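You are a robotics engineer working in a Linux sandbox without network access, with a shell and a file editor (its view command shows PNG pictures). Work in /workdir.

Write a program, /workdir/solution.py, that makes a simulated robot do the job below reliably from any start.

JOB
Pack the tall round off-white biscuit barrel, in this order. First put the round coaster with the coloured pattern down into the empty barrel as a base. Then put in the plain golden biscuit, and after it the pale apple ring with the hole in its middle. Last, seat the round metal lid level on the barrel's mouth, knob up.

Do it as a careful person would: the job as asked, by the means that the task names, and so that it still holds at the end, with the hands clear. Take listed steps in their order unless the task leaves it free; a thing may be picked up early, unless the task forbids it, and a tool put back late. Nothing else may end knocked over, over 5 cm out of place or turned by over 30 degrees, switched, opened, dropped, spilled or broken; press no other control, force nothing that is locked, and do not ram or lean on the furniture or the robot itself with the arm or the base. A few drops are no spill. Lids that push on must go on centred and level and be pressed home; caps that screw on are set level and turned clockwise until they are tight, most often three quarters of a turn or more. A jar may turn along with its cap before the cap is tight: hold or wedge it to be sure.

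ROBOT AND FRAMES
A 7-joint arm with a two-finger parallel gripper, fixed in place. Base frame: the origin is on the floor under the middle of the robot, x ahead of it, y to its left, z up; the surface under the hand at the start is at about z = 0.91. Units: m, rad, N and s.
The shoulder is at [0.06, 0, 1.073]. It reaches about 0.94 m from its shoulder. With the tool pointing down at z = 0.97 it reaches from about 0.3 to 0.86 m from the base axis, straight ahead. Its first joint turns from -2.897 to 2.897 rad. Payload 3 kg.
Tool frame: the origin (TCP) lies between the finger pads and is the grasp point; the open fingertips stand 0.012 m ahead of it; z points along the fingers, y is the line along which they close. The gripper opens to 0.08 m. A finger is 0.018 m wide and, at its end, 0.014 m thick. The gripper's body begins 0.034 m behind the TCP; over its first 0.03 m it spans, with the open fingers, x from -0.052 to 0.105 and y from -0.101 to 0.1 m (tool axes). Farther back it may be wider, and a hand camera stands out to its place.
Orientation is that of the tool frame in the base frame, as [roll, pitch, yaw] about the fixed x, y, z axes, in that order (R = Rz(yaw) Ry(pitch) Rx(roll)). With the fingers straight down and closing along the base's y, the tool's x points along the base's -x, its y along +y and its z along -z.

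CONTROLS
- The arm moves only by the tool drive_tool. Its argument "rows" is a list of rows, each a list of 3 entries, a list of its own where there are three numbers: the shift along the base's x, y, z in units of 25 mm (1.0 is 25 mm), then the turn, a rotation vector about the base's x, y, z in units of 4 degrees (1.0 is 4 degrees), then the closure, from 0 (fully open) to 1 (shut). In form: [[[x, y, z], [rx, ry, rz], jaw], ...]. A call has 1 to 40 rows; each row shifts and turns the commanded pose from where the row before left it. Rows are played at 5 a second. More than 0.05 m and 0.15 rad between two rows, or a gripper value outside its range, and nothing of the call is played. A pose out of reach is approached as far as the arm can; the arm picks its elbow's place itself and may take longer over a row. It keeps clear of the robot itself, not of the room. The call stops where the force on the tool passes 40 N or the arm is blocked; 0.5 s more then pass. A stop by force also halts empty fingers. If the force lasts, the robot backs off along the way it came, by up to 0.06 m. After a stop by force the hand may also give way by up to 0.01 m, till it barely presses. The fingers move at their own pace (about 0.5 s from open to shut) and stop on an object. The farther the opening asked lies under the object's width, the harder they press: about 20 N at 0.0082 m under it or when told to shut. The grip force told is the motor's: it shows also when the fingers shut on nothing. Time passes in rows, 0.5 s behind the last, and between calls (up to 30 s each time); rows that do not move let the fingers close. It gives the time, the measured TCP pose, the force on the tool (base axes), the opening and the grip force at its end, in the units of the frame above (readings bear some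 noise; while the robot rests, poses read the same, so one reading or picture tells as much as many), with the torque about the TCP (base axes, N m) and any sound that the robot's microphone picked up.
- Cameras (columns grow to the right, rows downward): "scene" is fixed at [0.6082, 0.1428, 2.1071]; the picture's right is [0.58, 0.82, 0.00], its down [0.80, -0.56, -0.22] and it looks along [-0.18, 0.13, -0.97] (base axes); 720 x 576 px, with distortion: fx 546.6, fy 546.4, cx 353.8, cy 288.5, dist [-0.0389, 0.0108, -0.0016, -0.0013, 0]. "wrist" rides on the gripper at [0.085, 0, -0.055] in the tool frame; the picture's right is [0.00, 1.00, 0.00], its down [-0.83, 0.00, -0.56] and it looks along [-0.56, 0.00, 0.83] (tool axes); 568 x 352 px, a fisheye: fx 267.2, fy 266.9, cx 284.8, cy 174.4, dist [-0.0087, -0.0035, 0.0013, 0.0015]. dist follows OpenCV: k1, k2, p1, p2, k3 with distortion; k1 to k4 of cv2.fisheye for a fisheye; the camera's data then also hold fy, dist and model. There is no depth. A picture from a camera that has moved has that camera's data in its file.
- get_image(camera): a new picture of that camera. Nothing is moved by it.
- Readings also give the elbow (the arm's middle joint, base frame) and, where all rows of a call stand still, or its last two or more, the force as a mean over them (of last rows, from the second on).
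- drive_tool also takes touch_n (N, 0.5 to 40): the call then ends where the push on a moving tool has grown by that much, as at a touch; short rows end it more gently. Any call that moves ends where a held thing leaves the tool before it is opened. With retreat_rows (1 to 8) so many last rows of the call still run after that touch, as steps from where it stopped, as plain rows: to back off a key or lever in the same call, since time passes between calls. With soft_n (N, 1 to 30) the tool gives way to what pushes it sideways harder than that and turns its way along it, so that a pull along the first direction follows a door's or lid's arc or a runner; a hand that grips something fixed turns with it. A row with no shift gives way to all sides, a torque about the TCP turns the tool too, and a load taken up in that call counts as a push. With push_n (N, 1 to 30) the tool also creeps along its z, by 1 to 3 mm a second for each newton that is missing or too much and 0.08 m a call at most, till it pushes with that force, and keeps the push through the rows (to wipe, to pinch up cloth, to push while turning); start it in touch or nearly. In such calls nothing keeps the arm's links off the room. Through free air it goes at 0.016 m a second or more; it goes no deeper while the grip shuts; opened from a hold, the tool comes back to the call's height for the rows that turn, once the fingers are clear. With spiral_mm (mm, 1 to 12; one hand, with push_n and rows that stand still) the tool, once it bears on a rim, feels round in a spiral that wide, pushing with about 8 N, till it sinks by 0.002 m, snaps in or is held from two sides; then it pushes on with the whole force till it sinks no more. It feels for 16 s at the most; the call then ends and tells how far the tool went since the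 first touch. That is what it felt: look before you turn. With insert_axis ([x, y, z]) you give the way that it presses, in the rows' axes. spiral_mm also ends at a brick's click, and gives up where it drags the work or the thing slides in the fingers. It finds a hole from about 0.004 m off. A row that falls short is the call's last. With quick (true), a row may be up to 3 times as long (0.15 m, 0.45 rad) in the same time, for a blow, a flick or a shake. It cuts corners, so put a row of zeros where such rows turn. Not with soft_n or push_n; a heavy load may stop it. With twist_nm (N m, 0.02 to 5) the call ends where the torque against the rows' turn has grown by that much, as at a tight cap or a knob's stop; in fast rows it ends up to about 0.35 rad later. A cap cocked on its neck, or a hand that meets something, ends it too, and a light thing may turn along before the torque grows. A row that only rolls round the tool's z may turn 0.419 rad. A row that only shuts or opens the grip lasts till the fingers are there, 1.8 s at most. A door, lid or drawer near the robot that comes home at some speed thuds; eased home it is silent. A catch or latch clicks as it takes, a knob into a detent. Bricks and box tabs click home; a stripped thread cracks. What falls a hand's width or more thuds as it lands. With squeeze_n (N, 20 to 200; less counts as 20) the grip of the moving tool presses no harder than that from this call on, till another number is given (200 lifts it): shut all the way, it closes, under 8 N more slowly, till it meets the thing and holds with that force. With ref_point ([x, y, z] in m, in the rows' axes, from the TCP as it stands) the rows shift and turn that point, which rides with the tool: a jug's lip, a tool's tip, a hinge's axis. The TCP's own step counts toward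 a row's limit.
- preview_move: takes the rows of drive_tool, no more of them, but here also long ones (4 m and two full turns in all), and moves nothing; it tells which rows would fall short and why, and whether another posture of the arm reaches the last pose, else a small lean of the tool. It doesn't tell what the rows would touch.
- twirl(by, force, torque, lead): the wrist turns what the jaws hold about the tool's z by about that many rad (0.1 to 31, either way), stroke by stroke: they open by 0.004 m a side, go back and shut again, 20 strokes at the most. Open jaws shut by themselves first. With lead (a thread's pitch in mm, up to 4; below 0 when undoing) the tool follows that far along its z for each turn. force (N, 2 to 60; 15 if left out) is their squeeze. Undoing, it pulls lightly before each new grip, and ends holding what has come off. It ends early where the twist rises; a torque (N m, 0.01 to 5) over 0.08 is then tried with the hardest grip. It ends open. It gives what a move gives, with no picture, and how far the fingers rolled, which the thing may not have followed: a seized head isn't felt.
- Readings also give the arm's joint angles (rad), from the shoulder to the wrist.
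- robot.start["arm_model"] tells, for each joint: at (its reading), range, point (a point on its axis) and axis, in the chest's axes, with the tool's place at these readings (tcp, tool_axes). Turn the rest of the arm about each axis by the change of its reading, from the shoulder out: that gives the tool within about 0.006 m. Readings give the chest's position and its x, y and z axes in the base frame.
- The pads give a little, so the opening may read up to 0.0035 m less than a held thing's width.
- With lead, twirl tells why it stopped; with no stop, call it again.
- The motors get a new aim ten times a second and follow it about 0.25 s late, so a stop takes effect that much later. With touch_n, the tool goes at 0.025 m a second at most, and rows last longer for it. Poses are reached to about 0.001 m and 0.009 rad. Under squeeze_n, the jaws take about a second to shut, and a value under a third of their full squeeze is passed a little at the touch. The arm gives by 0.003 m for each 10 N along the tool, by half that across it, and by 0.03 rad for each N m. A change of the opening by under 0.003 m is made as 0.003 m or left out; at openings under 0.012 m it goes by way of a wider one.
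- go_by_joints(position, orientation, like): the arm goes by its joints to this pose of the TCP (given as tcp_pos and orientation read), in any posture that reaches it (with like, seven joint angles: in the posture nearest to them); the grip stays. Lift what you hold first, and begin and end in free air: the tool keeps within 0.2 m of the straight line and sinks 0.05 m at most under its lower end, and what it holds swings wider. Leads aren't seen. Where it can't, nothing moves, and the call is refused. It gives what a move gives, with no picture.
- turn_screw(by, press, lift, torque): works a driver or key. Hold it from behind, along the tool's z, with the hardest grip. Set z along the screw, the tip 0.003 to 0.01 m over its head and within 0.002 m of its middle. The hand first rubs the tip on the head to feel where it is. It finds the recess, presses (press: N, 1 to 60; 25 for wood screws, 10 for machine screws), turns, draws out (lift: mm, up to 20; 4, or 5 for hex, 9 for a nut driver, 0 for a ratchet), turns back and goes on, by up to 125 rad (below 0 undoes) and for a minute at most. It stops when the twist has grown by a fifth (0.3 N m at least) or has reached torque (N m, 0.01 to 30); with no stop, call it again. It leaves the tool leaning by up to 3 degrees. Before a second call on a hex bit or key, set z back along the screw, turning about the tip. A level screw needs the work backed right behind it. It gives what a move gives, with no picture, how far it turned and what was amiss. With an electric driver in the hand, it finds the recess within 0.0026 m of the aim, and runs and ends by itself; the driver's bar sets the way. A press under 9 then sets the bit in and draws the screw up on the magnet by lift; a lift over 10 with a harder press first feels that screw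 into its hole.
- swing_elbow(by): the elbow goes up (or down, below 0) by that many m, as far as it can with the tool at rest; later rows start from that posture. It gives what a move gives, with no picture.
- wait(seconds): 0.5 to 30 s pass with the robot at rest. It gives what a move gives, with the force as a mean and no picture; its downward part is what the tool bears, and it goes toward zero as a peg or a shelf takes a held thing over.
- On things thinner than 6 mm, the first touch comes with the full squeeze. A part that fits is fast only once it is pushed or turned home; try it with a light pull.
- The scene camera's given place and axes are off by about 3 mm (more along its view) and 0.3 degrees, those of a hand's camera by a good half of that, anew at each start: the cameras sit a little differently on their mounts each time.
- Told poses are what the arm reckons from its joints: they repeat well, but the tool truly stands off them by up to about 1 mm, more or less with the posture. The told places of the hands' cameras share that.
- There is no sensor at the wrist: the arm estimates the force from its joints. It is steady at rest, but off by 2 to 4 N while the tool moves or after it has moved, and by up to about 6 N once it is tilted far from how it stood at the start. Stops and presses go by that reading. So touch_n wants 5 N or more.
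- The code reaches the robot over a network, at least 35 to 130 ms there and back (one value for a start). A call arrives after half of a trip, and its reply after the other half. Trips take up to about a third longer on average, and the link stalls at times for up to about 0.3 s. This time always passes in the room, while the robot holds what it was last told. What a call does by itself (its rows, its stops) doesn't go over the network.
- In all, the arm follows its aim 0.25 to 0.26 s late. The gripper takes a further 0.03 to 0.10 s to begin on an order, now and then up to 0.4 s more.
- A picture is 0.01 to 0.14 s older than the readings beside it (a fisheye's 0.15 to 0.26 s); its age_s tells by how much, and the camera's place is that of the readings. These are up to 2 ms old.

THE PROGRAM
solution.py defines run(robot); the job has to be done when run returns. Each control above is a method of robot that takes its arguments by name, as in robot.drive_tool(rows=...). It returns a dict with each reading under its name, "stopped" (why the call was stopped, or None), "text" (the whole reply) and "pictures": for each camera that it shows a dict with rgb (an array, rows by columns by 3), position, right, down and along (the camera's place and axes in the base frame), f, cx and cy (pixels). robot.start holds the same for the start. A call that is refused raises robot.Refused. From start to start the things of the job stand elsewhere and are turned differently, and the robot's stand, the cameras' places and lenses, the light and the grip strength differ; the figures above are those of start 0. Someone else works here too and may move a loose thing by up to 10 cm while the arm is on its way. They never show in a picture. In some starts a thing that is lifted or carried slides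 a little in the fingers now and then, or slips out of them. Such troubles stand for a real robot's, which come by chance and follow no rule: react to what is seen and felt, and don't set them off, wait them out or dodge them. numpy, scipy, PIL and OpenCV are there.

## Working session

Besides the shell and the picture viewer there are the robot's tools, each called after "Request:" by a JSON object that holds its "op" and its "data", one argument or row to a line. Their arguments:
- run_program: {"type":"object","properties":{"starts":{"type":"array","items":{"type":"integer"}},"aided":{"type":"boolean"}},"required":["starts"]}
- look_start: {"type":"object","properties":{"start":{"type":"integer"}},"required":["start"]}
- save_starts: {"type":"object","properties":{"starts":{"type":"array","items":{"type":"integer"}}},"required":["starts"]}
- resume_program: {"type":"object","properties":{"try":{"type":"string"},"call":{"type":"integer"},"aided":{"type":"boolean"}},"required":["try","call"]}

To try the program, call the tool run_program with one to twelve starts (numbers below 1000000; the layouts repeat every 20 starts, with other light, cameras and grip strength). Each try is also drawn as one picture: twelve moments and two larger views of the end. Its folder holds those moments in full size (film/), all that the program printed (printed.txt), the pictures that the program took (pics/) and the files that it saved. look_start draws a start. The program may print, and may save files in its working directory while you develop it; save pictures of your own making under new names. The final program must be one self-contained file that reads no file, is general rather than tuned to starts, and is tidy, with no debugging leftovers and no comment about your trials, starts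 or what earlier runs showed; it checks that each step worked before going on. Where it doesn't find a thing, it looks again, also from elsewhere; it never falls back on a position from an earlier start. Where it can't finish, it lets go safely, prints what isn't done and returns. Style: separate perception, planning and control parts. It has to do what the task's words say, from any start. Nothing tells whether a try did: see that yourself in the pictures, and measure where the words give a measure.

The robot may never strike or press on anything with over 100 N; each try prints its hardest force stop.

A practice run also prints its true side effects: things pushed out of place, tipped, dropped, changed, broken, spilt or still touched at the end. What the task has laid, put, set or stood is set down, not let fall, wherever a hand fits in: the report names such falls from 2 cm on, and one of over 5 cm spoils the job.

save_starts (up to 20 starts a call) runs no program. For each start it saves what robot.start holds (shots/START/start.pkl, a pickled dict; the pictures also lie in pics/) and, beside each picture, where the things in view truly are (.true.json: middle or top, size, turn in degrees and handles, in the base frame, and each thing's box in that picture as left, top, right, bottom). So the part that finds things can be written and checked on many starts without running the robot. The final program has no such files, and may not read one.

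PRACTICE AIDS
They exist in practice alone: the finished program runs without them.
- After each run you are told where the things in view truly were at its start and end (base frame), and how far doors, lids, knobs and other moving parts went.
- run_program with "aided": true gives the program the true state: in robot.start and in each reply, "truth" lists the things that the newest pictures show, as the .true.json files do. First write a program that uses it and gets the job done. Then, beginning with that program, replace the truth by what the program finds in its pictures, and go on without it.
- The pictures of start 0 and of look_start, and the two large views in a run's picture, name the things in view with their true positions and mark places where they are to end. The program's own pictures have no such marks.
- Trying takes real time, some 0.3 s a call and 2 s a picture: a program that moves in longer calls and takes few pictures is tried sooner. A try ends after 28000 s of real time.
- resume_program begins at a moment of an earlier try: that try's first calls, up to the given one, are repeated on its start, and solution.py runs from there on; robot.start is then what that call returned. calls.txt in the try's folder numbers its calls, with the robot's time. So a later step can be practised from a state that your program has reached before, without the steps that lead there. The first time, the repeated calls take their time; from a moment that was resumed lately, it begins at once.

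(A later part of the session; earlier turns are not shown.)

```bash
cd /workdir && wc -l dev/p*.py && cat dev/build.sh && cat dev/p0.py dev/p1.py
```

```text
  136 dev/p0.py
  462 dev/p1.py
  275 dev/p2.py
  112 dev/p3.py
  409 dev/p4.py
 1394 total
#!/bin/bash
cd /workdir/dev
if [ "$1" = final ]; then cat p0.py p1.py p2.py p3.py p4.py > ../solution.py; else cat p0.py p1.py p2.py p3.py p4.py dbg.py > ../solution.py; fi
python3 -m py_compile ../solution.py && rm -rf ../__pycache__
"""Pack the biscuit barrel: coaster, biscuit, apple ring, then the lid.

The coaster is wider than the jaws, so it is drawn part way over the counter's
edge and pinched by its faces. The hand does not fit into the barrel, so each
thing is let go as deep inside the mouth as the fingers reach.

Parts: measures and poses, perception, planning, control, the job's steps.
All places are in the robot's base frame, in metres and radians.
"""
import copy
from dataclasses import dataclass, replace

import cv2
import numpy as np
from scipy import ndimage
from scipy.spatial.transform import Rotation

# =============================================================================
# Measures and poses
# =============================================================================

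COUNTER_Z = 0.91
UP = np.array([0.0, 0.0, 1.0])


@dataclass(frozen=True)
class Shape:
    """An upright cylinder: its radius, and its side's span above its foot."""
    name: str
    radius: float
    low: float
    high: float


COASTER = Shape("coaster", 0.046, 0.0, 0.006)
BISCUIT = Shape("biscuit", 0.0303, 0.0, 0.008)
RING = Shape("apple ring", 0.034, 0.0, 0.008)
LID = Shape("lid", 0.0765, 0.008, 0.026)
BARREL = Shape("barrel", 0.074, 0.0, 0.18)
THINGS = (LID, BARREL, COASTER, BISCUIT, RING)
FOOD = (BISCUIT, RING)

KNOB = Shape("knob", 0.013, LID.high, 0.048)
BARREL_WALL = 0.0013
BARREL_FLOOR_Z = COUNTER_Z + 0.004
RIM_Z = COUNTER_Z + BARREL.high
SEATED_TOP_Z = RIM_Z + LID.high - LID.low

JAW_SPAN = 0.08
FINGERTIP = 0.012
FINGERS_DOWN = np.diag([-1.0, 1.0, -1.0])


def bearing(angle):
    """Level unit vector(s) at the given angle(s) from the base's x."""
    angle = np.asarray(angle, float)
    return np.stack([np.cos(angle), np.sin(angle), np.zeros_like(angle)], -1)


def angle_of(vector):
    return float(np.arctan2(vector[1], vector[0]))


def at_height(point, z):
    return np.array([point[0], point[1], z])


def gap(a, b):
    """Level distance between two points."""
    return float(np.hypot(a[0] - b[0], a[1] - b[1]))


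def unit(vector):
    return vector / np.linalg.norm(vector)


def turn(rotvec):
    return Rotation.from_rotvec(rotvec).as_matrix()


@dataclass(frozen=True)
class Pose:
    """A pose of the hand.

    With no lean the fingers point down and the hand camera looks along
    `heading`. `lean` is a level vector: the fingers swing towards it by its
    length. The heading is kept unwrapped, so blends respect the wrist's range.
    """
    point: np.ndarray
    heading: float
    lean: np.ndarray

    @property
    def axes(self):
        return turn(np.cross(self.lean, UP)) @ turn(self.heading * UP) @ FINGERS_DOWN

    @classmethod
    def from_axes(cls, point, axes):
        z = axes[:, 2]
        sideways = np.hypot(z[0], z[1])
        lean = at_height(z, 0.0) * np.arctan2(sideways, -z[2]) / max(sideways, 1e-9)
        upright = turn(np.cross(lean, UP)).T @ axes
        return cls(np.array(point, float), wrist_heading(angle_of(-upright[:, 0]), point), lean)

    def at(self, point):
        return replace(self, point=np.array(point, float))

    def shifted(self, offset):
        return self.at(self.point + offset)

    def raised(self, z):
        return self.at(at_height(self.point, z))

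    def blend(self, other, share):
        return Pose(self.point + share * (other.point - self.point),
                    self.heading + share * (other.heading - self.heading),
                    self.lean + share * (other.lean - self.lean))

    def carry(self, local):
        """Base-frame places of points given in the tool frame."""
        return np.asarray(local) @ self.axes.T + self.point

    def local(self, points):
        return (np.asarray(points) - self.point) @ self.axes


def wrist_heading(heading, point):
    """The heading, unwrapped into the one turn that the wrist's range lies in."""
    middle = angle_of(point) + np.pi / 4
    return middle + (heading - middle + np.pi) % (2 * np.pi) - np.pi


def box_corners(x, y, z):
    return np.array([[a, b, c] for a in x for b in y for c in z])


# =============================================================================
# Perception
# =============================================================================

CELL = 0.002
FAINT_STEP = 0.008


@dataclass(frozen=True)
class Edge:
    """The counter's front edge: a line `distance` from the base's axis."""
    angle: float
    distance: float

    @property
    def inward(self):
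        return bearing(self.angle)

    @property
    def left(self):
        return bearing(self.angle + np.pi / 2)

    def depth(self, points):
        return np.asarray(points) @ self.inward - self.distance

    def side(self, points):
        return np.asarray(points) @ self.left

    def point(self, depth, side, z=COUNTER_Z):
        depth, side = np.broadcast_arrays(depth, side)
        return ((self.distance + depth)[..., None] * self.inward
                + side[..., None] * self.left + z * UP)


class View:
    """One picture, read at places in the room.

    Colours are logarithmic (lightness, red-green, yellow-blue), so that
    differences do not depend on exposure or colour cast.
    """

    def __init__(self, picture):
        self.position = np.array(picture["position"], float)
        u, _, vt = np.linalg.svd([picture["right"], picture["down"], picture["along"]])
        self.axes = u @ vt
        self.focal = np.array([picture["f"], picture.get("fy", picture["f"])])
        self.middle = np.array([picture["cx"], picture["cy"]])
        self.lens = np.array(picture.get("dist", np.zeros(5)), float)
        self.fisheye = picture.get("model") == "fisheye"
        rgb = cv2.GaussianBlur(np.asarray(picture["rgb"], np.float32), (0, 0), 0.7)
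        r, g, b = np.moveaxis(np.log(rgb + 8), -1, 0)
        self.colours = np.dstack([(r + g + b) / 3, r - g, (r + g) / 2 - b])
        self.clear = np.ones(r.shape, np.uint8)
        if self.fisheye:
            rows, columns = np.indices(r.shape)
            self.clear[np.hypot(columns - self.middle[0], rows - self.middle[1])
                       > 0.49 * r.shape[1]] = 0

    def project(self, points):
        x, y, z = np.moveaxis((np.asarray(points) - self.position) @ self.axes.T, -1, 0)
        if self.fisheye:
            r = np.hypot(x, y) + 1e-12
            theta = np.minimum(np.arctan2(r, z), 1.5)
            scale = theta * np.polyval([*self.lens[::-1], 1], theta ** 2) / r
            plane = np.stack([x * scale, y * scale], -1)
        else:
            k1, k2, p1, p2, k3 = self.lens
            x, y = (np.clip(v / np.maximum(z, 1e-3), -1.5, 1.5) for v in (x, y))
            r2 = x * x + y * y
            scale = np.polyval([k3, k2, k1, 1], r2)
            plane = np.stack([x * scale + 2 * p1 * x * y + p2 * (r2 + 2 * x * x),
                              y * scale + p1 * (r2 + 2 * y * y) + 2 * p2 * x * y], -1)
        return plane * self.focal + self.middle

    def read_pixels(self, pixels):
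        """Colours at the pixels, and whether each is in clear view."""
        shape = pixels.shape[:-1]
        grid = pixels.reshape(shape[0], -1, 2).astype(np.float32)
        colours = cv2.remap(self.colours, grid, None, cv2.INTER_LINEAR,
                            borderMode=cv2.BORDER_REPLICATE)
        clear = cv2.remap(self.clear, grid, None, cv2.INTER_NEAREST)
        return colours.reshape(*shape, 3), clear.reshape(shape) > 0

    def read(self, points):
        return self.read_pixels(self.project(points))

    def hide(self, points, margin=3):
        """Leave out the part of the picture that a convex body covers."""
        hull = cv2.convexHull(np.round(self.project(points)).astype(np.int32))
        cv2.fillConvexPoly(self.clear, hull, 0)
        cv2.polylines(self.clear, [hull], True, 0, 2 * margin)

    def without(self, bodies, margin=3):
        """The same view, less what the bodies cover."""
        view = copy.copy(self)
        view.clear = self.clear.copy()
        for points in bodies:
            view.hide(points, margin)
        return view

    def hide_hand(self, pose, width):
        for sign in (-1, 1):
            inner = width / 2
            tip = box_corners((-0.010, 0.010), (sign * inner, sign * (inner + 0.014)),
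                              (-0.008, FINGERTIP))
            root = box_corners((-0.011, 0.011), (sign * (inner + 0.008), sign * (inner + 0.028)),
                               (-0.040, -0.024))
            self.hide(pose.carry(np.vstack([tip, root])))
        for y in np.arange(-0.11, 0.11, 0.02):
            self.hide(pose.carry(box_corners((-0.03, 0.02), (y, y + 0.02), (-0.07, -0.034))))


def circle(centre, radius, count=72):
    """Points on level circles; `radius` may be an array, which adds a first axis."""
    spokes = bearing(np.arange(count) * 2 * np.pi / count)
    return np.asarray(centre) + np.asarray(radius)[..., None, None] * spokes


def colour_slopes(colours, blur=1.0):
    """Per cell of a map: size of the colour gradient and its doubled direction."""
    d0 = ndimage.gaussian_filter(colours, (blur, blur, 0), (1, 0, 0))
    d1 = ndimage.gaussian_filter(colours, (blur, blur, 0), (0, 1, 0))
    doubled = ((d0 + 1j * d1) ** 2).sum(-1)
    return np.sqrt(np.abs(doubled)), doubled / (np.abs(doubled) + 1e-12)


def find_edge(view):
    """The counter's front edge: plain and light beyond it, busy or dark before it."""
    step = 2 * CELL
    x, y = np.meshgrid(np.arange(-0.2, 1.1, step), np.arange(-1.0, 1.0, step), indexing="ij")
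    colours, clear = view.read(np.dstack([x, y, np.full_like(x, COUNTER_Z)]))
    slope, _ = colour_slopes(colours)
    smooth = clear & (slope < 0.03) & (np.hypot(x, y) < 1.0)
    if not smooth.any():
        return None
    plain = smooth & (colours[..., 0] > np.percentile(colours[smooth, 0], 85) - 0.6)
    maps = np.dstack([plain, clear & ~plain, clear * np.minimum(slope / 0.08, 1)]).astype(np.float32)
    distances, sides = np.arange(0.25, 0.85, step), np.arange(-0.5, 0.5, 2 * step)
    best, best_score = None, 0.15
    for angle in np.radians(np.arange(-80, 80, 0.5)):
        places = Edge(angle, 0.0).point(distances[:, None], sides)
        cells = ((places[..., 1::-1] - [y[0, 0], x[0, 0]]) / step).astype(np.float32)
        beyond, before, border = np.moveaxis(cv2.remap(maps, cells, None, cv2.INTER_LINEAR), -1, 0)
        score = (beyond[8:] * before[:-8] * border[4:-4]).mean(1)
        if score.max() > best_score:
            best, best_score = Edge(angle, distances[score.argmax() + 4]), score.max()
    return best and (fit_edge(view, best, 0.0, 0.4) or best)


def steps_across(view, pixels, normals, window):
    """Along each normal, the colour step that is likeliest to be the outline.

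    Returns its offset in pixels, how far it can be trusted, and what is in view.
    """
    extent = np.ceil(2 * window.max()) + 3
    offsets = np.arange(-extent, extent + 0.1, 0.5)
    colours, clear = view.read_pixels(pixels[:, None] + offsets[:, None] * normals[:, None])
    steps = np.linalg.norm(ndimage.gaussian_filter(colours, (0.7, 1.6, 0), (0, 1, 0)), axis=-1)
    clear = ndimage.minimum_filter1d(clear, 7, axis=1)
    strength = clear * steps ** 2 / (steps ** 2 + FAINT_STEP ** 2)
    merit = (strength * np.exp(-0.5 * (offsets / window[:, None]) ** 2))[:, 1:-1]
    merit *= (steps[:, 1:-1] >= steps[:, :-2]) & (steps[:, 1:-1] >= steps[:, 2:])
    rows, peak = np.arange(len(pixels)), merit.argmax(1) + 1
    before, top, after = (steps[rows, peak + k] for k in (-1, 0, 1))
    between = np.clip(0.25 * (after - before) / (2 * top - before - after + 1e-9), -0.5, 0.5)
    seen = clear[:, len(offsets) // 2]
    return offsets[peak] + between, seen * strength[rows, peak], seen


def fit_outline(view, outline, values, reach, priors):
    """Move a modelled outline onto the colour steps in the picture.

    `outline(values)` gives its points and the direction across it at each;
    `reach` is how far off it may be, `priors` how far each value may stray.
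    Returns the values, the share of the visible outline that lies on a step,
    and the share that is visible.
    """
    values = start = np.array(values, float)
    stiffness = 1 / np.array(priors) ** 2
    for span in np.geomspace(reach, 0.0015, 5):
        points, across = outline(values)
        pixels = view.project(points)
        along = view.project(points + 1e-4 * np.cross(UP, across)) - pixels
        normals = along[:, ::-1] * [1, -1] / np.linalg.norm(along, axis=1, keepdims=True)
        per_metre = np.abs(((view.project(points + 1e-4 * across) - pixels) * normals).sum(1)) / 1e-4
        window = np.clip(span * per_metre, 1.5, 30.0)
        found, trust, seen = steps_across(view, pixels, normals, window)
        if seen.sum() < 12:
            return values, 0.0, seen.mean()
        slopes = np.stack([((view.project(outline(values + 1e-4 * nudge)[0]) - pixels) * normals).sum(1)
                           for nudge in np.eye(len(values))], 1) / 1e-4
        change = np.zeros(len(values))
        for scale in (1.0, 0.7, 0.5, 0.4, 0.4):
            spread = np.maximum(scale * window, 0.8)
            weights = trust / (1 + ((found - slopes @ change) / spread) ** 2) ** 2 / spread
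            normal = slopes.T @ (weights[:, None] * slopes) + np.diag(stiffness)
            change = np.linalg.solve(normal, slopes.T @ (weights * found) + stiffness * (start - values))
        values = values + change
    on_step = np.abs(found - slopes @ change) < np.maximum(0.0012 * per_metre, 1.0)
    return values, float((trust * on_step).sum() / seen.sum()), float(seen.mean())


def fit_edge(view, edge, side, half_length):
    """The edge made exact round the given place along it, or None."""
    sides = np.linspace(-half_length, half_length, 120)

    def outline(values):
        return (edge.point(values[0] + values[1] * sides, side + sides),
                np.tile(edge.inward, (len(sides), 1)))

    (shift, slant), support, seen = fit_outline(view, outline, [0.0, 0.0], 0.015, [0.05, 0.2])
    if support * seen < 0.3:
        return None
    angle = edge.angle - np.arctan(slant)
    return Edge(angle, float(edge.point(shift, side) @ bearing(angle)))


def silhouette(view, shape, foot, count=96):
    """The outline that a camera sees of a thing standing at `foot`."""
    spokes = circle(np.zeros(3), 1.0, count)
    facing = spokes @ (view.position - foot) > shape.radius
    radii, heights = np.full(count, shape.radius), np.full(count, shape.high)
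    if shape is BARREL:
        radii[facing] -= BARREL_WALL
    elif shape is not LID:  # its side and its top are of one colour
        heights[facing] = shape.low
    return radii[:, None] * spokes + heights[:, None] * UP, spokes


def pattern_middle(view, foot):
    """The coaster's foot, from the point round which its rings of colour are sharpest."""
    rings = circle(COASTER.high * UP, np.arange(0.002, COASTER.radius + 0.005, 0.001), 48)

    def sharpness(place):
        colours, clear = view.read(place + rings)
        steps = np.diff(colours, axis=0) * (clear[1:] & clear[:-1])[..., None]
        return (steps.mean(1) ** 2).sum()

    for span in (np.arange(-4, 5) * 0.0015, np.arange(-2, 3) * 0.0005):
        foot = max((foot + [x, y, 0.0] for x in span for y in span), key=sharpness)
    return foot


def fit_thing(view, shape, foot, reach=0.008):
    """The thing's foot made exact, with the outline's support and visible share.

    The height is fitted too, as it takes up the error in the camera's own.
    """
    if shape is COASTER:
        foot, reach = pattern_middle(view, foot), 0.003
    points, spokes = silhouette(view, shape, foot)
    fit, support, seen = fit_outline(view, lambda values: (values + points, spokes), foot, reach,
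                                     [0.05, 0.05, 0.002])
    return foot if shape is COASTER else at_height(fit, foot[2]), support, seen


def round_places(view, shape, middle, edge, half_depth, half_side, count):
    """Feet at which an outline of the thing's size stands out most, best first."""
    pad = shape.radius + 0.01
    depths = edge.depth(middle) + np.arange(-half_depth - pad, half_depth + pad, CELL)
    sides = edge.side(middle) + np.arange(-half_side - pad, half_side + pad, CELL)
    places = edge.point(depths[:, None], sides, middle[2] + shape.high)
    colours, clear = view.read(places)
    slope, direction = colour_slopes(colours)
    field = direction * slope / (slope + 0.02) * ndimage.minimum_filter(clear, 5)
    span = np.arange(-int(pad / CELL), int(pad / CELL) + 1) * CELL
    offsets = span[:, None] + 1j * span
    band = np.exp(-0.5 * ((np.abs(offsets) - shape.radius) / CELL) ** 2)
    kernel = band * np.exp(2j * np.angle(offsets)) / band.sum()
    score = sum(cv2.filter2D(part(field).astype(np.float32), -1, part(kernel).astype(np.float32),
                             borderType=cv2.BORDER_CONSTANT) for part in (np.real, np.imag))
    peaks = (score == ndimage.maximum_filter(score, 9)) & (score > 0.1) & (depths[:, None] > -0.01)
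    order = np.argsort(-score[peaks])[:count]
    return [at_height(place, middle[2]) for place in places[peaks][order]]


def median_colour(view, points):
    colours, clear = view.read(points)
    return np.median(colours[clear], axis=0) if clear.sum() > 8 else np.full(3, np.nan)


def appearance(view, shape, foot, edge):
    """A thing's colour against the counter round it, and how varied it is."""
    top = foot + shape.high * UP
    around = circle(at_height(foot, COUNTER_Z), shape.radius + np.array([0.015, 0.025, 0.035]))
    counter = median_colour(view, around[edge.depth(around) > 0.005])
    if shape is BARREL:
        face = circle(at_height(foot, BARREL_FLOOR_Z), np.linspace(0.01, 0.066, 8)).reshape(-1, 3)
        share = (top[2] - BARREL_FLOOR_Z) / (view.position[2] - BARREL_FLOOR_Z)
        at_mouth = face + share * (view.position - face)
        face = face[np.linalg.norm(at_mouth - top, axis=1) < shape.radius - 0.008]
    else:
        face = circle(top, shape.radius * np.linspace(0.45, 0.85, 5)).reshape(-1, 3)
    if len(face) < 20:
        return np.full(3, np.nan), np.nan, np.nan
    colours, clear = view.read(face)
    if clear.sum() < 20:
        return np.full(3, np.nan), np.nan, np.nan
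    colour = np.median(colours[clear], axis=0)
    variety = np.median(np.linalg.norm(colours[clear] - colour, axis=1))
    core = median_colour(view, circle(top, np.array([0.002, 0.004]), 12))
    return colour - counter, variety, np.linalg.norm(core - colour)


def looks_like(shape, colour, variety, core):
    light, red, yellow = colour
    if shape is BARREL:
        return light < -0.55 and 0.0 < red < 0.13 and variety < 0.3
    if shape is LID:
        return -1.2 < light < -0.15 and 0.04 < red < 0.25 and yellow < 0.33 and variety < 0.26
    if shape is BISCUIT:
        return -0.9 < light < -0.25 and red > 0.18 and yellow > 0.45 and variety < 0.12
    if shape is RING:
        return abs(light) < 0.3 and red < 0.09 and 0.13 < yellow < 0.35 and variety < 0.12 and core > 0.1
    return -0.65 < light < 0.1 and red < 0.17 and abs(yellow) < 0.12 and variety > 0.12 and core > 0.55


def confirm_thing(view, shape, foot, reach=0.008):
    """The exact foot of a thing that is expected at `foot`, or None."""
    foot, support, seen = fit_thing(view, shape, foot, reach)
    return foot if support > (0.7 if shape is COASTER else 0.55) and seen > 0.35 else None


def find_thing(view, shape, edge, near=None):
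    """The thing's foot, round the given place or anywhere on the counter, or None."""
    if near is None:
        places = round_places(view, shape, edge.point(0.17, 0.0), edge, 0.2, 0.75, 12)
    else:
        places = round_places(view, shape, near, edge, 0.13, 0.13, 5)
    best, best_support = None, 0.45
    for place in places:
        foot, support, seen = fit_thing(view, shape, place)
        if support <= best_support or seen < 0.6:
            continue
        told_by_size = shape is BARREL and view.fisheye and support > 0.65
        if told_by_size or looks_like(shape, *appearance(view, shape, foot, edge)):
            best, best_support = foot, support
    return best


def fit_lid(view, top, normal):
    """The middle and the normal of the lid's top face made exact, and their support."""
    spokes = circle(np.zeros(3), 1.0, 120)
    facing = spokes @ turn(np.cross(UP, normal)).T @ (view.position - top) > LID.radius + 0.004
    spokes = np.vstack([spokes, spokes[facing]])
    points = LID.radius * spokes
    points[len(facing):, 2] = LID.low - LID.high

    def tilt(values):
        return turn([values[3], values[4], 0.0])

    def outline(values):
        return values[:3] + points @ tilt(values).T, spokes @ tilt(values).T

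    values, support, seen = fit_outline(view, outline, [*top, *np.cross(UP, normal)[:2]], 0.006,
                                        [0.01, 0.01, 0.01, 0.1, 0.1])
    return np.array([values[:3], tilt(values) @ UP]), support * (seen > 0.4)


class LidGauge:
    """Measures the lid's top face in space: its middle and its normal.

    One picture of the lid lying level at a known place takes out the camera's errors.
    """

    def __init__(self, view, pose, top):
        fit, support = fit_lid(view, top, UP)
        fit = fit if support > 0.5 else np.array([top, UP])
        self.bias = (fit - [top, UP]) @ pose.axes
        self.held = (fit - [pose.point, np.zeros(3)]) @ pose.axes

    def measure(self, view, pose, guess=None):
        """The lid near the guess, or near where it last was in the hand; or None.

        It may have slid down between the fingers, or swung about them.
        """
        offset = np.array([pose.point, np.zeros(3)])
        top, normal = self.held @ pose.axes.T + offset if guess is None else guess
        fits = [fit_lid(view, top - slide * UP, turn(swing * pose.axes[:, 1]) @ normal)
                for slide in (0.0, 0.006, 0.012, -0.006) for swing in (0.0, -0.12, 0.12)]
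        fit, support = max(fits, key=lambda result: result[1])
        if support < 0.6:
            return None
        self.held = (fit - offset) @ pose.axes
        return fit - self.bias @ pose.axes.T


def find_lid_on_rim(view, pose, gauge, edge, barrel):
    """The lid's top face if it lies on the barrel's rim, or None. The open mouth measures lower."""
    for foot in round_places(view, LID, at_height(barrel, RIM_Z - LID.low / 2), edge, 0.05, 0.05, 3):
        lid = gauge.measure(view, pose, (foot + LID.high * UP, UP))
        if lid is not None and lid[0, 2] > SEATED_TOP_Z - 0.008:
            return lid
    return None


def is_seated(lid):
    top, normal = lid
    return abs(top[2] - SEATED_TOP_Z) < 0.003 and gap(normal, UP) < np.radians(1.5)


def body_points(shape, foot):
    return np.vstack([circle(foot + z * UP, shape.radius, 24) for z in (0.0, shape.high)])


def body_outlines(view):
    """Pixels on long, sharp outlines. Shadows on the counter have short ones at most."""
    sharp = colour_slopes(view.colours, 1.2)[0] - colour_slopes(view.colours, 3.0)[0] > 0.008
    sharp &= ndimage.minimum_filter(view.clear, 5) > 0
    pieces, _ = ndimage.label(sharp, np.ones((3, 3)))
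    sharp &= np.bincount(pieces.ravel())[pieces] >= 25
    outlines, _ = ndimage.label(ndimage.maximum_filter(sharp, 7))
    return sharp & (np.bincount(outlines.ravel(), sharp.ravel())[outlines] >= 320)


class Clutter:
    """A map of where bodies other than the job's things may stand round `middle`.

    Seen from the middle, all that lies behind an outline counts as taken.
    """
    HALF_SIZE = 0.26

    def __init__(self, view, edge, middle, places):
        view = view.without([body_points(shape, foot + 0.002 * UP) for shape, foot in places.items()], 6)
        span = np.arange(-self.HALF_SIZE, self.HALF_SIZE, CELL)
        x, y = np.meshgrid(span, span, indexing="ij")
        spots = at_height(middle, COUNTER_Z) + np.dstack([x, y, np.full_like(x, 0.04)])
        pixels = view.project(spots).astype(np.float32)
        on_counter = edge.depth(spots) > 0.03
        marked = on_counter & (cv2.remap(np.uint8(body_outlines(view)), pixels, None, cv2.INTER_NEAREST) > 0)
        radius, sector = np.hypot(x, y), np.degrees(np.arctan2(y, x)).astype(int) % 360
        nearest = np.ones(360)
        np.minimum.at(nearest, sector[marked], radius[marked])
        taken = on_counter & (radius >= ndimage.grey_opening(nearest, 15, mode="wrap")[sector])
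        self.corner = spots[0, 0, :2]
        self.distances = CELL * (ndimage.distance_transform_edt(~taken) - ndimage.distance_transform_edt(taken))
        if not taken.any():
            self.distances[:] = 1.0

    def distance(self, points):
        """Level distance from the clutter; below 0 inside it."""
        return ndimage.map_coordinates(self.distances, (points[:, :2] - self.corner).T / CELL,
                                       order=1, mode="nearest")


def barrel_floor(view, barrel):
    """Colours of the barrel's floor on a grid, and which of them are in view."""
    span = np.arange(-0.064, 0.065, CELL)
    x, y = np.meshgrid(span, span)
    colours, clear = view.read(at_height(barrel, BARREL_FLOOR_Z + 0.01) + np.dstack([x, y, 0 * x]))
    return ndimage.gaussian_filter(colours, (1, 1, 0)), clear & (np.hypot(x, y) < span[-1])


def changed_area(before, after):
    """The area of the barrel's floor that looks different in the two readings."""
    seen = before[1] & after[1]
    if not seen.any():
        return 0.0
    exposure = np.median((after[0] - before[0])[seen], axis=0)
    changes = [np.linalg.norm(after[0] - exposure - np.roll(before[0], (i, j), (0, 1)), axis=-1)
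               for i in range(-2, 3) for j in range(-2, 3)]
    return float((seen & (np.min(changes, axis=0) > 0.13)).sum()) * CELL ** 2
```

```bash
cd /workdir && cat dev/p2.py dev/p3.py
```

```text
# =============================================================================
# Planning
# =============================================================================

CLEAR_Z = RIM_Z + 0.015
TRAVEL_Z = RIM_Z + 0.04
COASTER_CARRY_Z = RIM_Z + 0.108
LOOK_Z = RIM_Z + 0.14
CLUTTER_Z = COUNTER_Z + 0.12
MARGIN = 0.025
TOO_TIGHT = 0.45

# A wall cupboard overhangs the counter: depth and height from which it and
# its handles are in the wrist's way.
OVERHEAD = ((0.25, 1.40), (0.215, 1.455))

SHOULDER = np.array([0.06, 0.0, 1.073])
ARM_REACH = 0.7
WRIST_BACK, WRIST_OFFSET, WRIST_RADIUS = 0.207, 0.088, 0.05
WRIST_TOP = circle([0.0, 0.0, -0.287], 0.047, 12)
BODY_BACK = 0.034

PERCH_DEPTH = 0.013     # the coaster's middle behind the edge, for the pinch
PINCH_TILT = 0.05
PRESS_OPENING, PINCH_OPENING = 0.016, 0.04
CARRY_LEAN, DROP_LEAN = 0.44, 0.26


def lattice(*spans):
    lines = [np.linspace(low, high, int((high - low) / 0.02) + 2) for low, high in spans]
    return np.stack(np.meshgrid(*lines), -1).reshape(-1, 3)


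HAND_BODY = np.vstack([lattice((-0.022, 0.022), (-0.101, 0.101), (-0.125, -BODY_BACK)),
                       lattice((-0.052, 0.035), (-0.02, 0.02), (-0.145, -0.048)),
                       lattice((0.035, 0.105), (-0.025, 0.025), (-0.11, -BODY_BACK))])


def wrist_joint(pose):
    """Place and axis of the joint that pitches the hand."""
    along = pose.axes[:, 2]
    behind = pose.point - WRIST_BACK * along
    axis = unit(np.cross(at_height(behind - SHOULDER, 0.0), along))
    return behind - WRIST_OFFSET * np.cross(along, axis), axis


def overreach(pose):
    return float(np.linalg.norm(wrist_joint(pose)[0] - SHOULDER)) - ARM_REACH


def arm_balls(pose):
    """Middles and radii of balls that cover the hand's body and the wrist."""
    joint, axis = wrist_joint(pose)
    wrist = np.vstack([pose.carry([[0, 0, -back] for back in (0.15, 0.18, 0.21)]),
                       joint + np.outer([0.0, 0.04, 0.08], axis)])
    return (np.vstack([pose.carry(HAND_BODY), wrist]),
            np.r_[np.zeros(len(HAND_BODY)), np.full(len(wrist), WRIST_RADIUS)])


def finger_balls(pose, opening):
    """Middles and radius of balls that cover the fingertips and the knuckles."""
    joints = ((opening / 2 + 0.007, 0.003), (opening / 2 + 0.018, -0.024))
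    return pose.carry([[0, sign * y, z] for sign in (-1, 1) for y, z in joints]), 0.011


def apart(a, b):
    """About how far the ends of the hand's body are from each other in two poses."""
    return gap(a.point, b.point) + 0.1 * np.linalg.norm(np.cross(a.axes[:, 1], b.axes[:, 1]))


def outside(a, b):
    """Signed distance to the corner region in which both a and b are negative."""
    return np.hypot(np.maximum(a, 0), np.maximum(b, 0)) + np.minimum(np.maximum(a, b), 0)


def shortfall(clearances, margin=MARGIN):
    """Cost of a clearance: 0 beyond the margin, 1 at a touch."""
    return max(0.0, 1 - float(np.min(clearances)) / margin) ** 2


class Room:
    """The counter, the things' feet, other bodies' outlines, and poses that proved blocked."""

    def __init__(self, edge):
        self.edge = edge
        self.places = {}
        self.clutter = None
        self.blocked = []

    def headroom(self, pose):
        top = pose.carry(WRIST_TOP)
        return min(outside(depth - self.edge.depth(top), z - top[:, 2]).min() for depth, z in OVERHEAD)

    def ducked(self, pose):
        """The pose, leaning just enough to keep the wrist in reach and clear of the cupboard."""
        for extra in np.arange(0.0, 0.7, 0.02):
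            leaning = replace(pose, lean=pose.lean + extra * self.edge.inward)
            if self.headroom(leaning) > 0 and overreach(leaning) <= 0:
                break
        return leaning

    def passing(self, pose, z):
        """The pose at height z above the given one, or as near there as the arm gets."""
        return self.ducked(within_reach(pose.raised(z)))

    def crowding(self, points, radii, besides, margin=MARGIN):
        """Cost of balls coming near the clutter or any thing but `besides`."""
        height = points[:, 2]
        cost = 2 * shortfall(outside(self.clutter.distance(points), height - CLUTTER_Z) - radii, margin)
        for shape, foot in self.places.items():
            if shape is not besides:
                off = np.linalg.norm(points[:, :2] - foot[:2], axis=1)
                for part in (shape, KNOB) if shape is LID else (shape,):
                    clearances = outside(off - part.radius, height - foot[2] - part.high) - radii
                    cost += (2 if shape is BARREL else 0.5) * shortfall(clearances, margin)
        return cost

    def tightness(self, pose, opening, shape):
        """Cost of the hand's coming near anything but the thing that it works on."""
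        return (self.crowding(*arm_balls(pose), shape)
                + self.crowding(*finger_balls(pose, opening), shape, 0.01)
                + sum(2 * shortfall(apart(pose, other), 0.08) for other in self.blocked))

    def cost(self, pose, opening, shape):
        """How awkward the pose is for working on the given thing."""
        points, radii = arm_balls(pose)
        return (self.tightness(pose, opening, shape)
                + shortfall(outside(-self.edge.depth(points), points[:, 2] - COUNTER_Z) - radii, 0.015)
                + 2 * shortfall(self.headroom(pose), 0.01)
                + 2 * shortfall(-overreach(pose) + 0.02, 0.02)
                + 0.05 * (pose.heading - angle_of(pose.point)) ** 2
                + 3 * pose.lean @ pose.lean)


def upright_poses(point, lean):
    """Poses at the point for all headings, each leaning along its own heading."""
    headings = angle_of(point) + np.radians(np.arange(-100, 181, 10))
    return [Pose(point, heading, lean * bearing(heading)) for heading in headings]


def tips_on(point, lean):
    """The tool's place at which the fingertips rest on the given point."""
    return point + (FINGERTIP * np.cos(lean) + 0.009 * abs(np.sin(lean))) * UP


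def lean_of(pose):
    return float(pose.lean @ bearing(pose.heading))


def plan_look(room, place, slant=0.0):
    """A pose from which the hand camera overlooks the place."""
    heading = room.edge.angle + slant
    point = at_height(place, LOOK_Z) - 0.02 * bearing(heading)
    point -= max(room.edge.depth(point) - 0.15, 0.0) * room.edge.inward
    pose = Pose(point, wrist_heading(heading, point), np.zeros(3))
    return within_reach(pose)


def within_reach(pose):
    while overreach(pose) > 0:
        pose = pose.shifted(-0.01 * unit(at_height(pose.point - SHOULDER, 0.0)))
    return pose


def plan_survey(room):
    """Poses before the counter from which the hand camera sees all of it."""
    edge = room.edge
    for side in (0.0, -0.35, 0.3):
        point = edge.point(-0.06, side, LOOK_Z + 0.04)
        yield within_reach(Pose(point, wrist_heading(edge.angle, point), np.zeros(3)))


def plan_grip(room, shape):
    """The pose at which the open fingers stand on the counter round a flat thing."""
    poses = [pose for lean in np.arange(-0.1, 0.56, 0.05)
             for pose in upright_poses(tips_on(room.places[shape], lean), lean)]
    return min(poses, key=lambda pose: room.cost(pose, JAW_SPAN, shape))


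def plan_pinch(room, coaster, slant):
    """The pose that takes the overhanging coaster by its faces, fingers level."""
    along = bearing(room.edge.angle - slant)
    heading = wrist_heading(room.edge.angle + np.pi / 2 - slant, coaster)
    middle = coaster - max(room.edge.depth(coaster) - PERCH_DEPTH, 0.0) * room.edge.inward
    pose = Pose(middle + 0.007 * UP, heading, (np.pi / 2 - PINCH_TILT) * along)
    return pose.shifted(-0.036 * along + 0.010 * pose.axes[:, 0])


def pinch_slant(room, coaster):
    """The fingers come from the left, the more so the nearer the robot's body is."""
    return float(np.interp(room.edge.side(coaster), [0.04, 0.14], np.radians([50, 35])))


def plan_press(room, shape, spot, way, opening, offsets):
    """The pose in which the fingers press on the spot and can slide the thing along the way.

    `offsets` are the places along the jaws' line that may bear on the spot.
    """
    poses = [pose.shifted(-offset * pose.axes[:, 1]) for lean in np.arange(0.0, 0.61, 0.1)
             for pose in upright_poses(tips_on(spot + shape.high * UP, lean), lean) for offset in offsets]
    return min(poses, key=lambda pose: sum(room.cost(pose.shifted(share * way), opening, shape)
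                                           for share in (0.0, 0.5, 1.0)))


def plan_perch(room):
    """The pose that presses on the coaster, and the way from there to the edge."""
    edge, coaster = room.edge, room.places[COASTER]

    def cost(perch):
        track = np.linspace(coaster, perch, 12) + 0.003 * UP
        flat = sum(shortfall(np.linalg.norm(track - foot, axis=1) - COASTER.radius - shape.radius, 0.015)
                   for shape, foot in room.places.items() if shape is not COASTER)
        hand = arm_balls(plan_pinch(room, perch, pinch_slant(room, perch)))
        return (flat + room.crowding(track + 0.01 * UP, COASTER.radius, COASTER, 0.015)
                + room.crowding(*hand, COASTER) + gap(perch, coaster) + 3 * max(0.12 - edge.side(perch), 0))

    way = min(edge.point(PERCH_DEPTH, edge.side(coaster) + np.arange(-0.1, 0.21, 0.01)), key=cost) - coaster
    return plan_press(room, COASTER, coaster + 0.016 * edge.inward, way, PRESS_OPENING, [0.0]), way


def plan_rake(room, shape):
    """The pose in which one finger reaches a thing in a corner, and the way into the open."""
    foot = room.places[shape]

    def cost(way):
        return (sum(room.crowding(foot[None] + share * way, shape.radius, shape, 0.1) for share in (0.3, 1.0))
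                + 4 * shortfall(room.edge.depth(foot + way) - shape.radius, 0.02))

    way = min(0.06 * bearing(np.arange(0.0, 2 * np.pi, 0.2)), key=cost)
    spot, finger = foot + (shape.radius - 0.013) * unit(way), JAW_SPAN / 2 + 0.007
    return plan_press(room, shape, spot, way, JAW_SPAN, [-finger, finger]), way


def plan_drop(room, shape, lean):
    """The pose over the barrel's mouth, and the deepest one inside it.

    The coaster hangs edge down with a lean, so that it falls over onto its back.
    The other things are let go about level, at the lean that they were gripped with.
    """
    edge, barrel = room.edge, room.places[BARREL]
    if shape is COASTER:
        heading = wrist_heading(edge.angle + np.pi / 2, barrel)
        over = Pose(at_height(barrel - 0.010 * edge.left, COASTER_CARRY_Z), heading, CARRY_LEAN * edge.inward)
        inside = Pose(over.point + 0.008 * edge.inward, heading, DROP_LEAN * edge.inward)
    else:
        heading = wrist_heading(edge.angle, barrel)
        over = inside = Pose(at_height(barrel, TRAVEL_Z), heading, np.clip(lean, 0.0, 0.25) * edge.inward)
    inside = room.ducked(inside.raised(RIM_Z))
    rise = (BARREL.radius + 0.008) * np.tan(np.linalg.norm(inside.lean))
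    return room.ducked(over), inside.raised(RIM_Z - BODY_BACK + 0.004 + rise)


def plan_view_inside(room):
    """The pose from which the hand camera sees the barrel's whole floor."""
    point = at_height(room.places[BARREL], TRAVEL_Z) + 0.04 * room.edge.left
    return room.ducked(Pose(point, wrist_heading(room.edge.angle + np.pi / 2, point), np.zeros(3)))


def plan_lid(room, leans=np.arange(0.0, 0.56, 0.05)):
    """The pose at the lid's knob and the pose over the barrel, with one lean for both."""
    def cost(pose):
        return room.cost(pose, JAW_SPAN, LID)

    tops = room.places[LID] + LID.high * UP, at_height(room.places[BARREL], RIM_Z + LID.high + 0.026)
    plans = [[min(upright_poses(tips_on(top, lean), lean), key=cost) for top in tops] for lean in leans]
    return min(plans, key=lambda plan: sum(map(cost, plan)))


def plan_seat(pose, lid, middle):
    """The pose in which the held lid lies level on the rim round `middle`."""
    top, normal = lid
    levelling = turn(np.cross(normal, UP))
    return Pose.from_axes(at_height(middle, SEATED_TOP_Z) - levelling @ (top - pose.point), levelling @ pose.axes)


# =============================================================================
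# Control
# =============================================================================

ROW_SHIFT, ROW_TURN, MOST_ROWS = 0.025, np.radians(4), 40
FAST, SLOW, CREEP = 0.035, 0.008, 0.002     # metres per row
LEAST_SQUEEZE, FULL_SQUEEZE = 20, 200
LIGHT_HOLD = 4.0                            # newtons, for food


class Setback(Exception):
    """A step did not go as planned; it may be tried again."""


class Arm:
    """The arm and gripper, and the thing that they hold."""

    def __init__(self, robot):
        self.robot = robot
        self.jaw = 0.0
        self.load = None
        self._note(robot.start)

    def _note(self, reply):
        self.pose = Pose.from_axes(reply["tcp_pos"], Rotation.from_euler("xyz", reply["orientation"]).as_matrix())
        self.width, self.squeeze = reply["width"], reply["gripper_force"]
        return reply["stopped"]

    def _drive(self, rows, **options):
        for first in range(0, len(rows), MOST_ROWS):
            try:
                stopped = self._note(self.robot.drive_tool(rows=rows[first:first + MOST_ROWS], **options))
            except self.robot.Refused as refusal:
                raise Setback(f"a move was refused ({refusal})") from refusal
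            if stopped:
                return stopped
        return None

    def _rows(self, goal, pace):
        swing = abs(goal.heading - self.pose.heading) + np.linalg.norm(goal.lean - self.pose.lean)
        count = int(max(np.linalg.norm(goal.point - self.pose.point) / pace, swing / 0.12)) + 1
        path = [self.pose.blend(goal, k / count) for k in range(count + 1)]
        return [[((b.point - a.point) / ROW_SHIFT).tolist(),
                 (Rotation.from_matrix(b.axes @ a.axes.T).as_rotvec() / ROW_TURN).tolist(), self.jaw]
                for a, b in zip(path, path[1:])]

    def move(self, goal, pace=FAST, **options):
        stopped = self._drive(self._rows(goal, pace), **options)
        self.check_load()
        if stopped:
            raise Setback("the arm was stopped on its way")

    def feel(self, goal, force, pace=CREEP):
        """Go towards the goal until the hand meets something; tell whether it did."""
        stopped = self._drive(self._rows(goal, pace), touch_n=force)
        self.check_load()
        return stopped is not None

    def _set_jaws(self, opening, **options):
        self.jaw = float(np.clip(1 - opening / JAW_SPAN, 0.0, 1.0))
        self._drive([[[0, 0, 0], [0, 0, 0], self.jaw]] * (3 if opening else 5), **options)

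    def open(self, opening=JAW_SPAN):
        self.load = None
        self._set_jaws(opening)

    def grip(self, shape, foot, width):
        """Close on the thing and check that the jaws stop at about the given width.

        Food is closed on in small steps, and only until it is lightly held.
        """
        if shape in FOOD:
            for opening in width + np.arange(0.007, -0.01, -0.0031):
                self._set_jaws(opening, squeeze_n=LEAST_SQUEEZE)
                if self.squeeze > LIGHT_HOLD:
                    break
        else:
            self._set_jaws(0.0, squeeze_n=FULL_SQUEEZE)
        if self.squeeze < LIGHT_HOLD or not max(width - 0.008, 0.002) < self.width < width + 0.005:
            raise Setback(f"the jaws did not get hold of the {shape.name}")
        self.load = Load(shape, self.pose, self.width, self.pose.local(body_points(shape, foot)))

    def check_load(self):
        if self.load and (self.width < 0.5 * self.load.width or self.squeeze < 0.25 * LIGHT_HOLD):
            name = self.load.shape.name
            self.open()
            raise Setback(f"the {name} slipped out of the fingers")

    def clear_height(self, pose):
        """The height at which the hand, turned as in the pose, and its load clear the barrel."""
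        if not self.load:
            return CLEAR_Z
        return RIM_Z + 0.028 - (self.load.points @ pose.axes[2]).min()

    def look(self, camera="wrist"):
        view = View(self.robot.get_image(camera=camera)["pictures"][camera])
        if camera == "wrist":
            view.hide_hand(self.pose, self.width)
            if self.load and self.load.shape is not LID:
                view.hide(self.pose.carry(self.load.points))
        return view


@dataclass(frozen=True)
class Load:
    """A held thing: the pose and opening at the grip, and its body in the tool frame."""
    shape: Shape
    taken_at: Pose
    width: float
    points: np.ndarray
```

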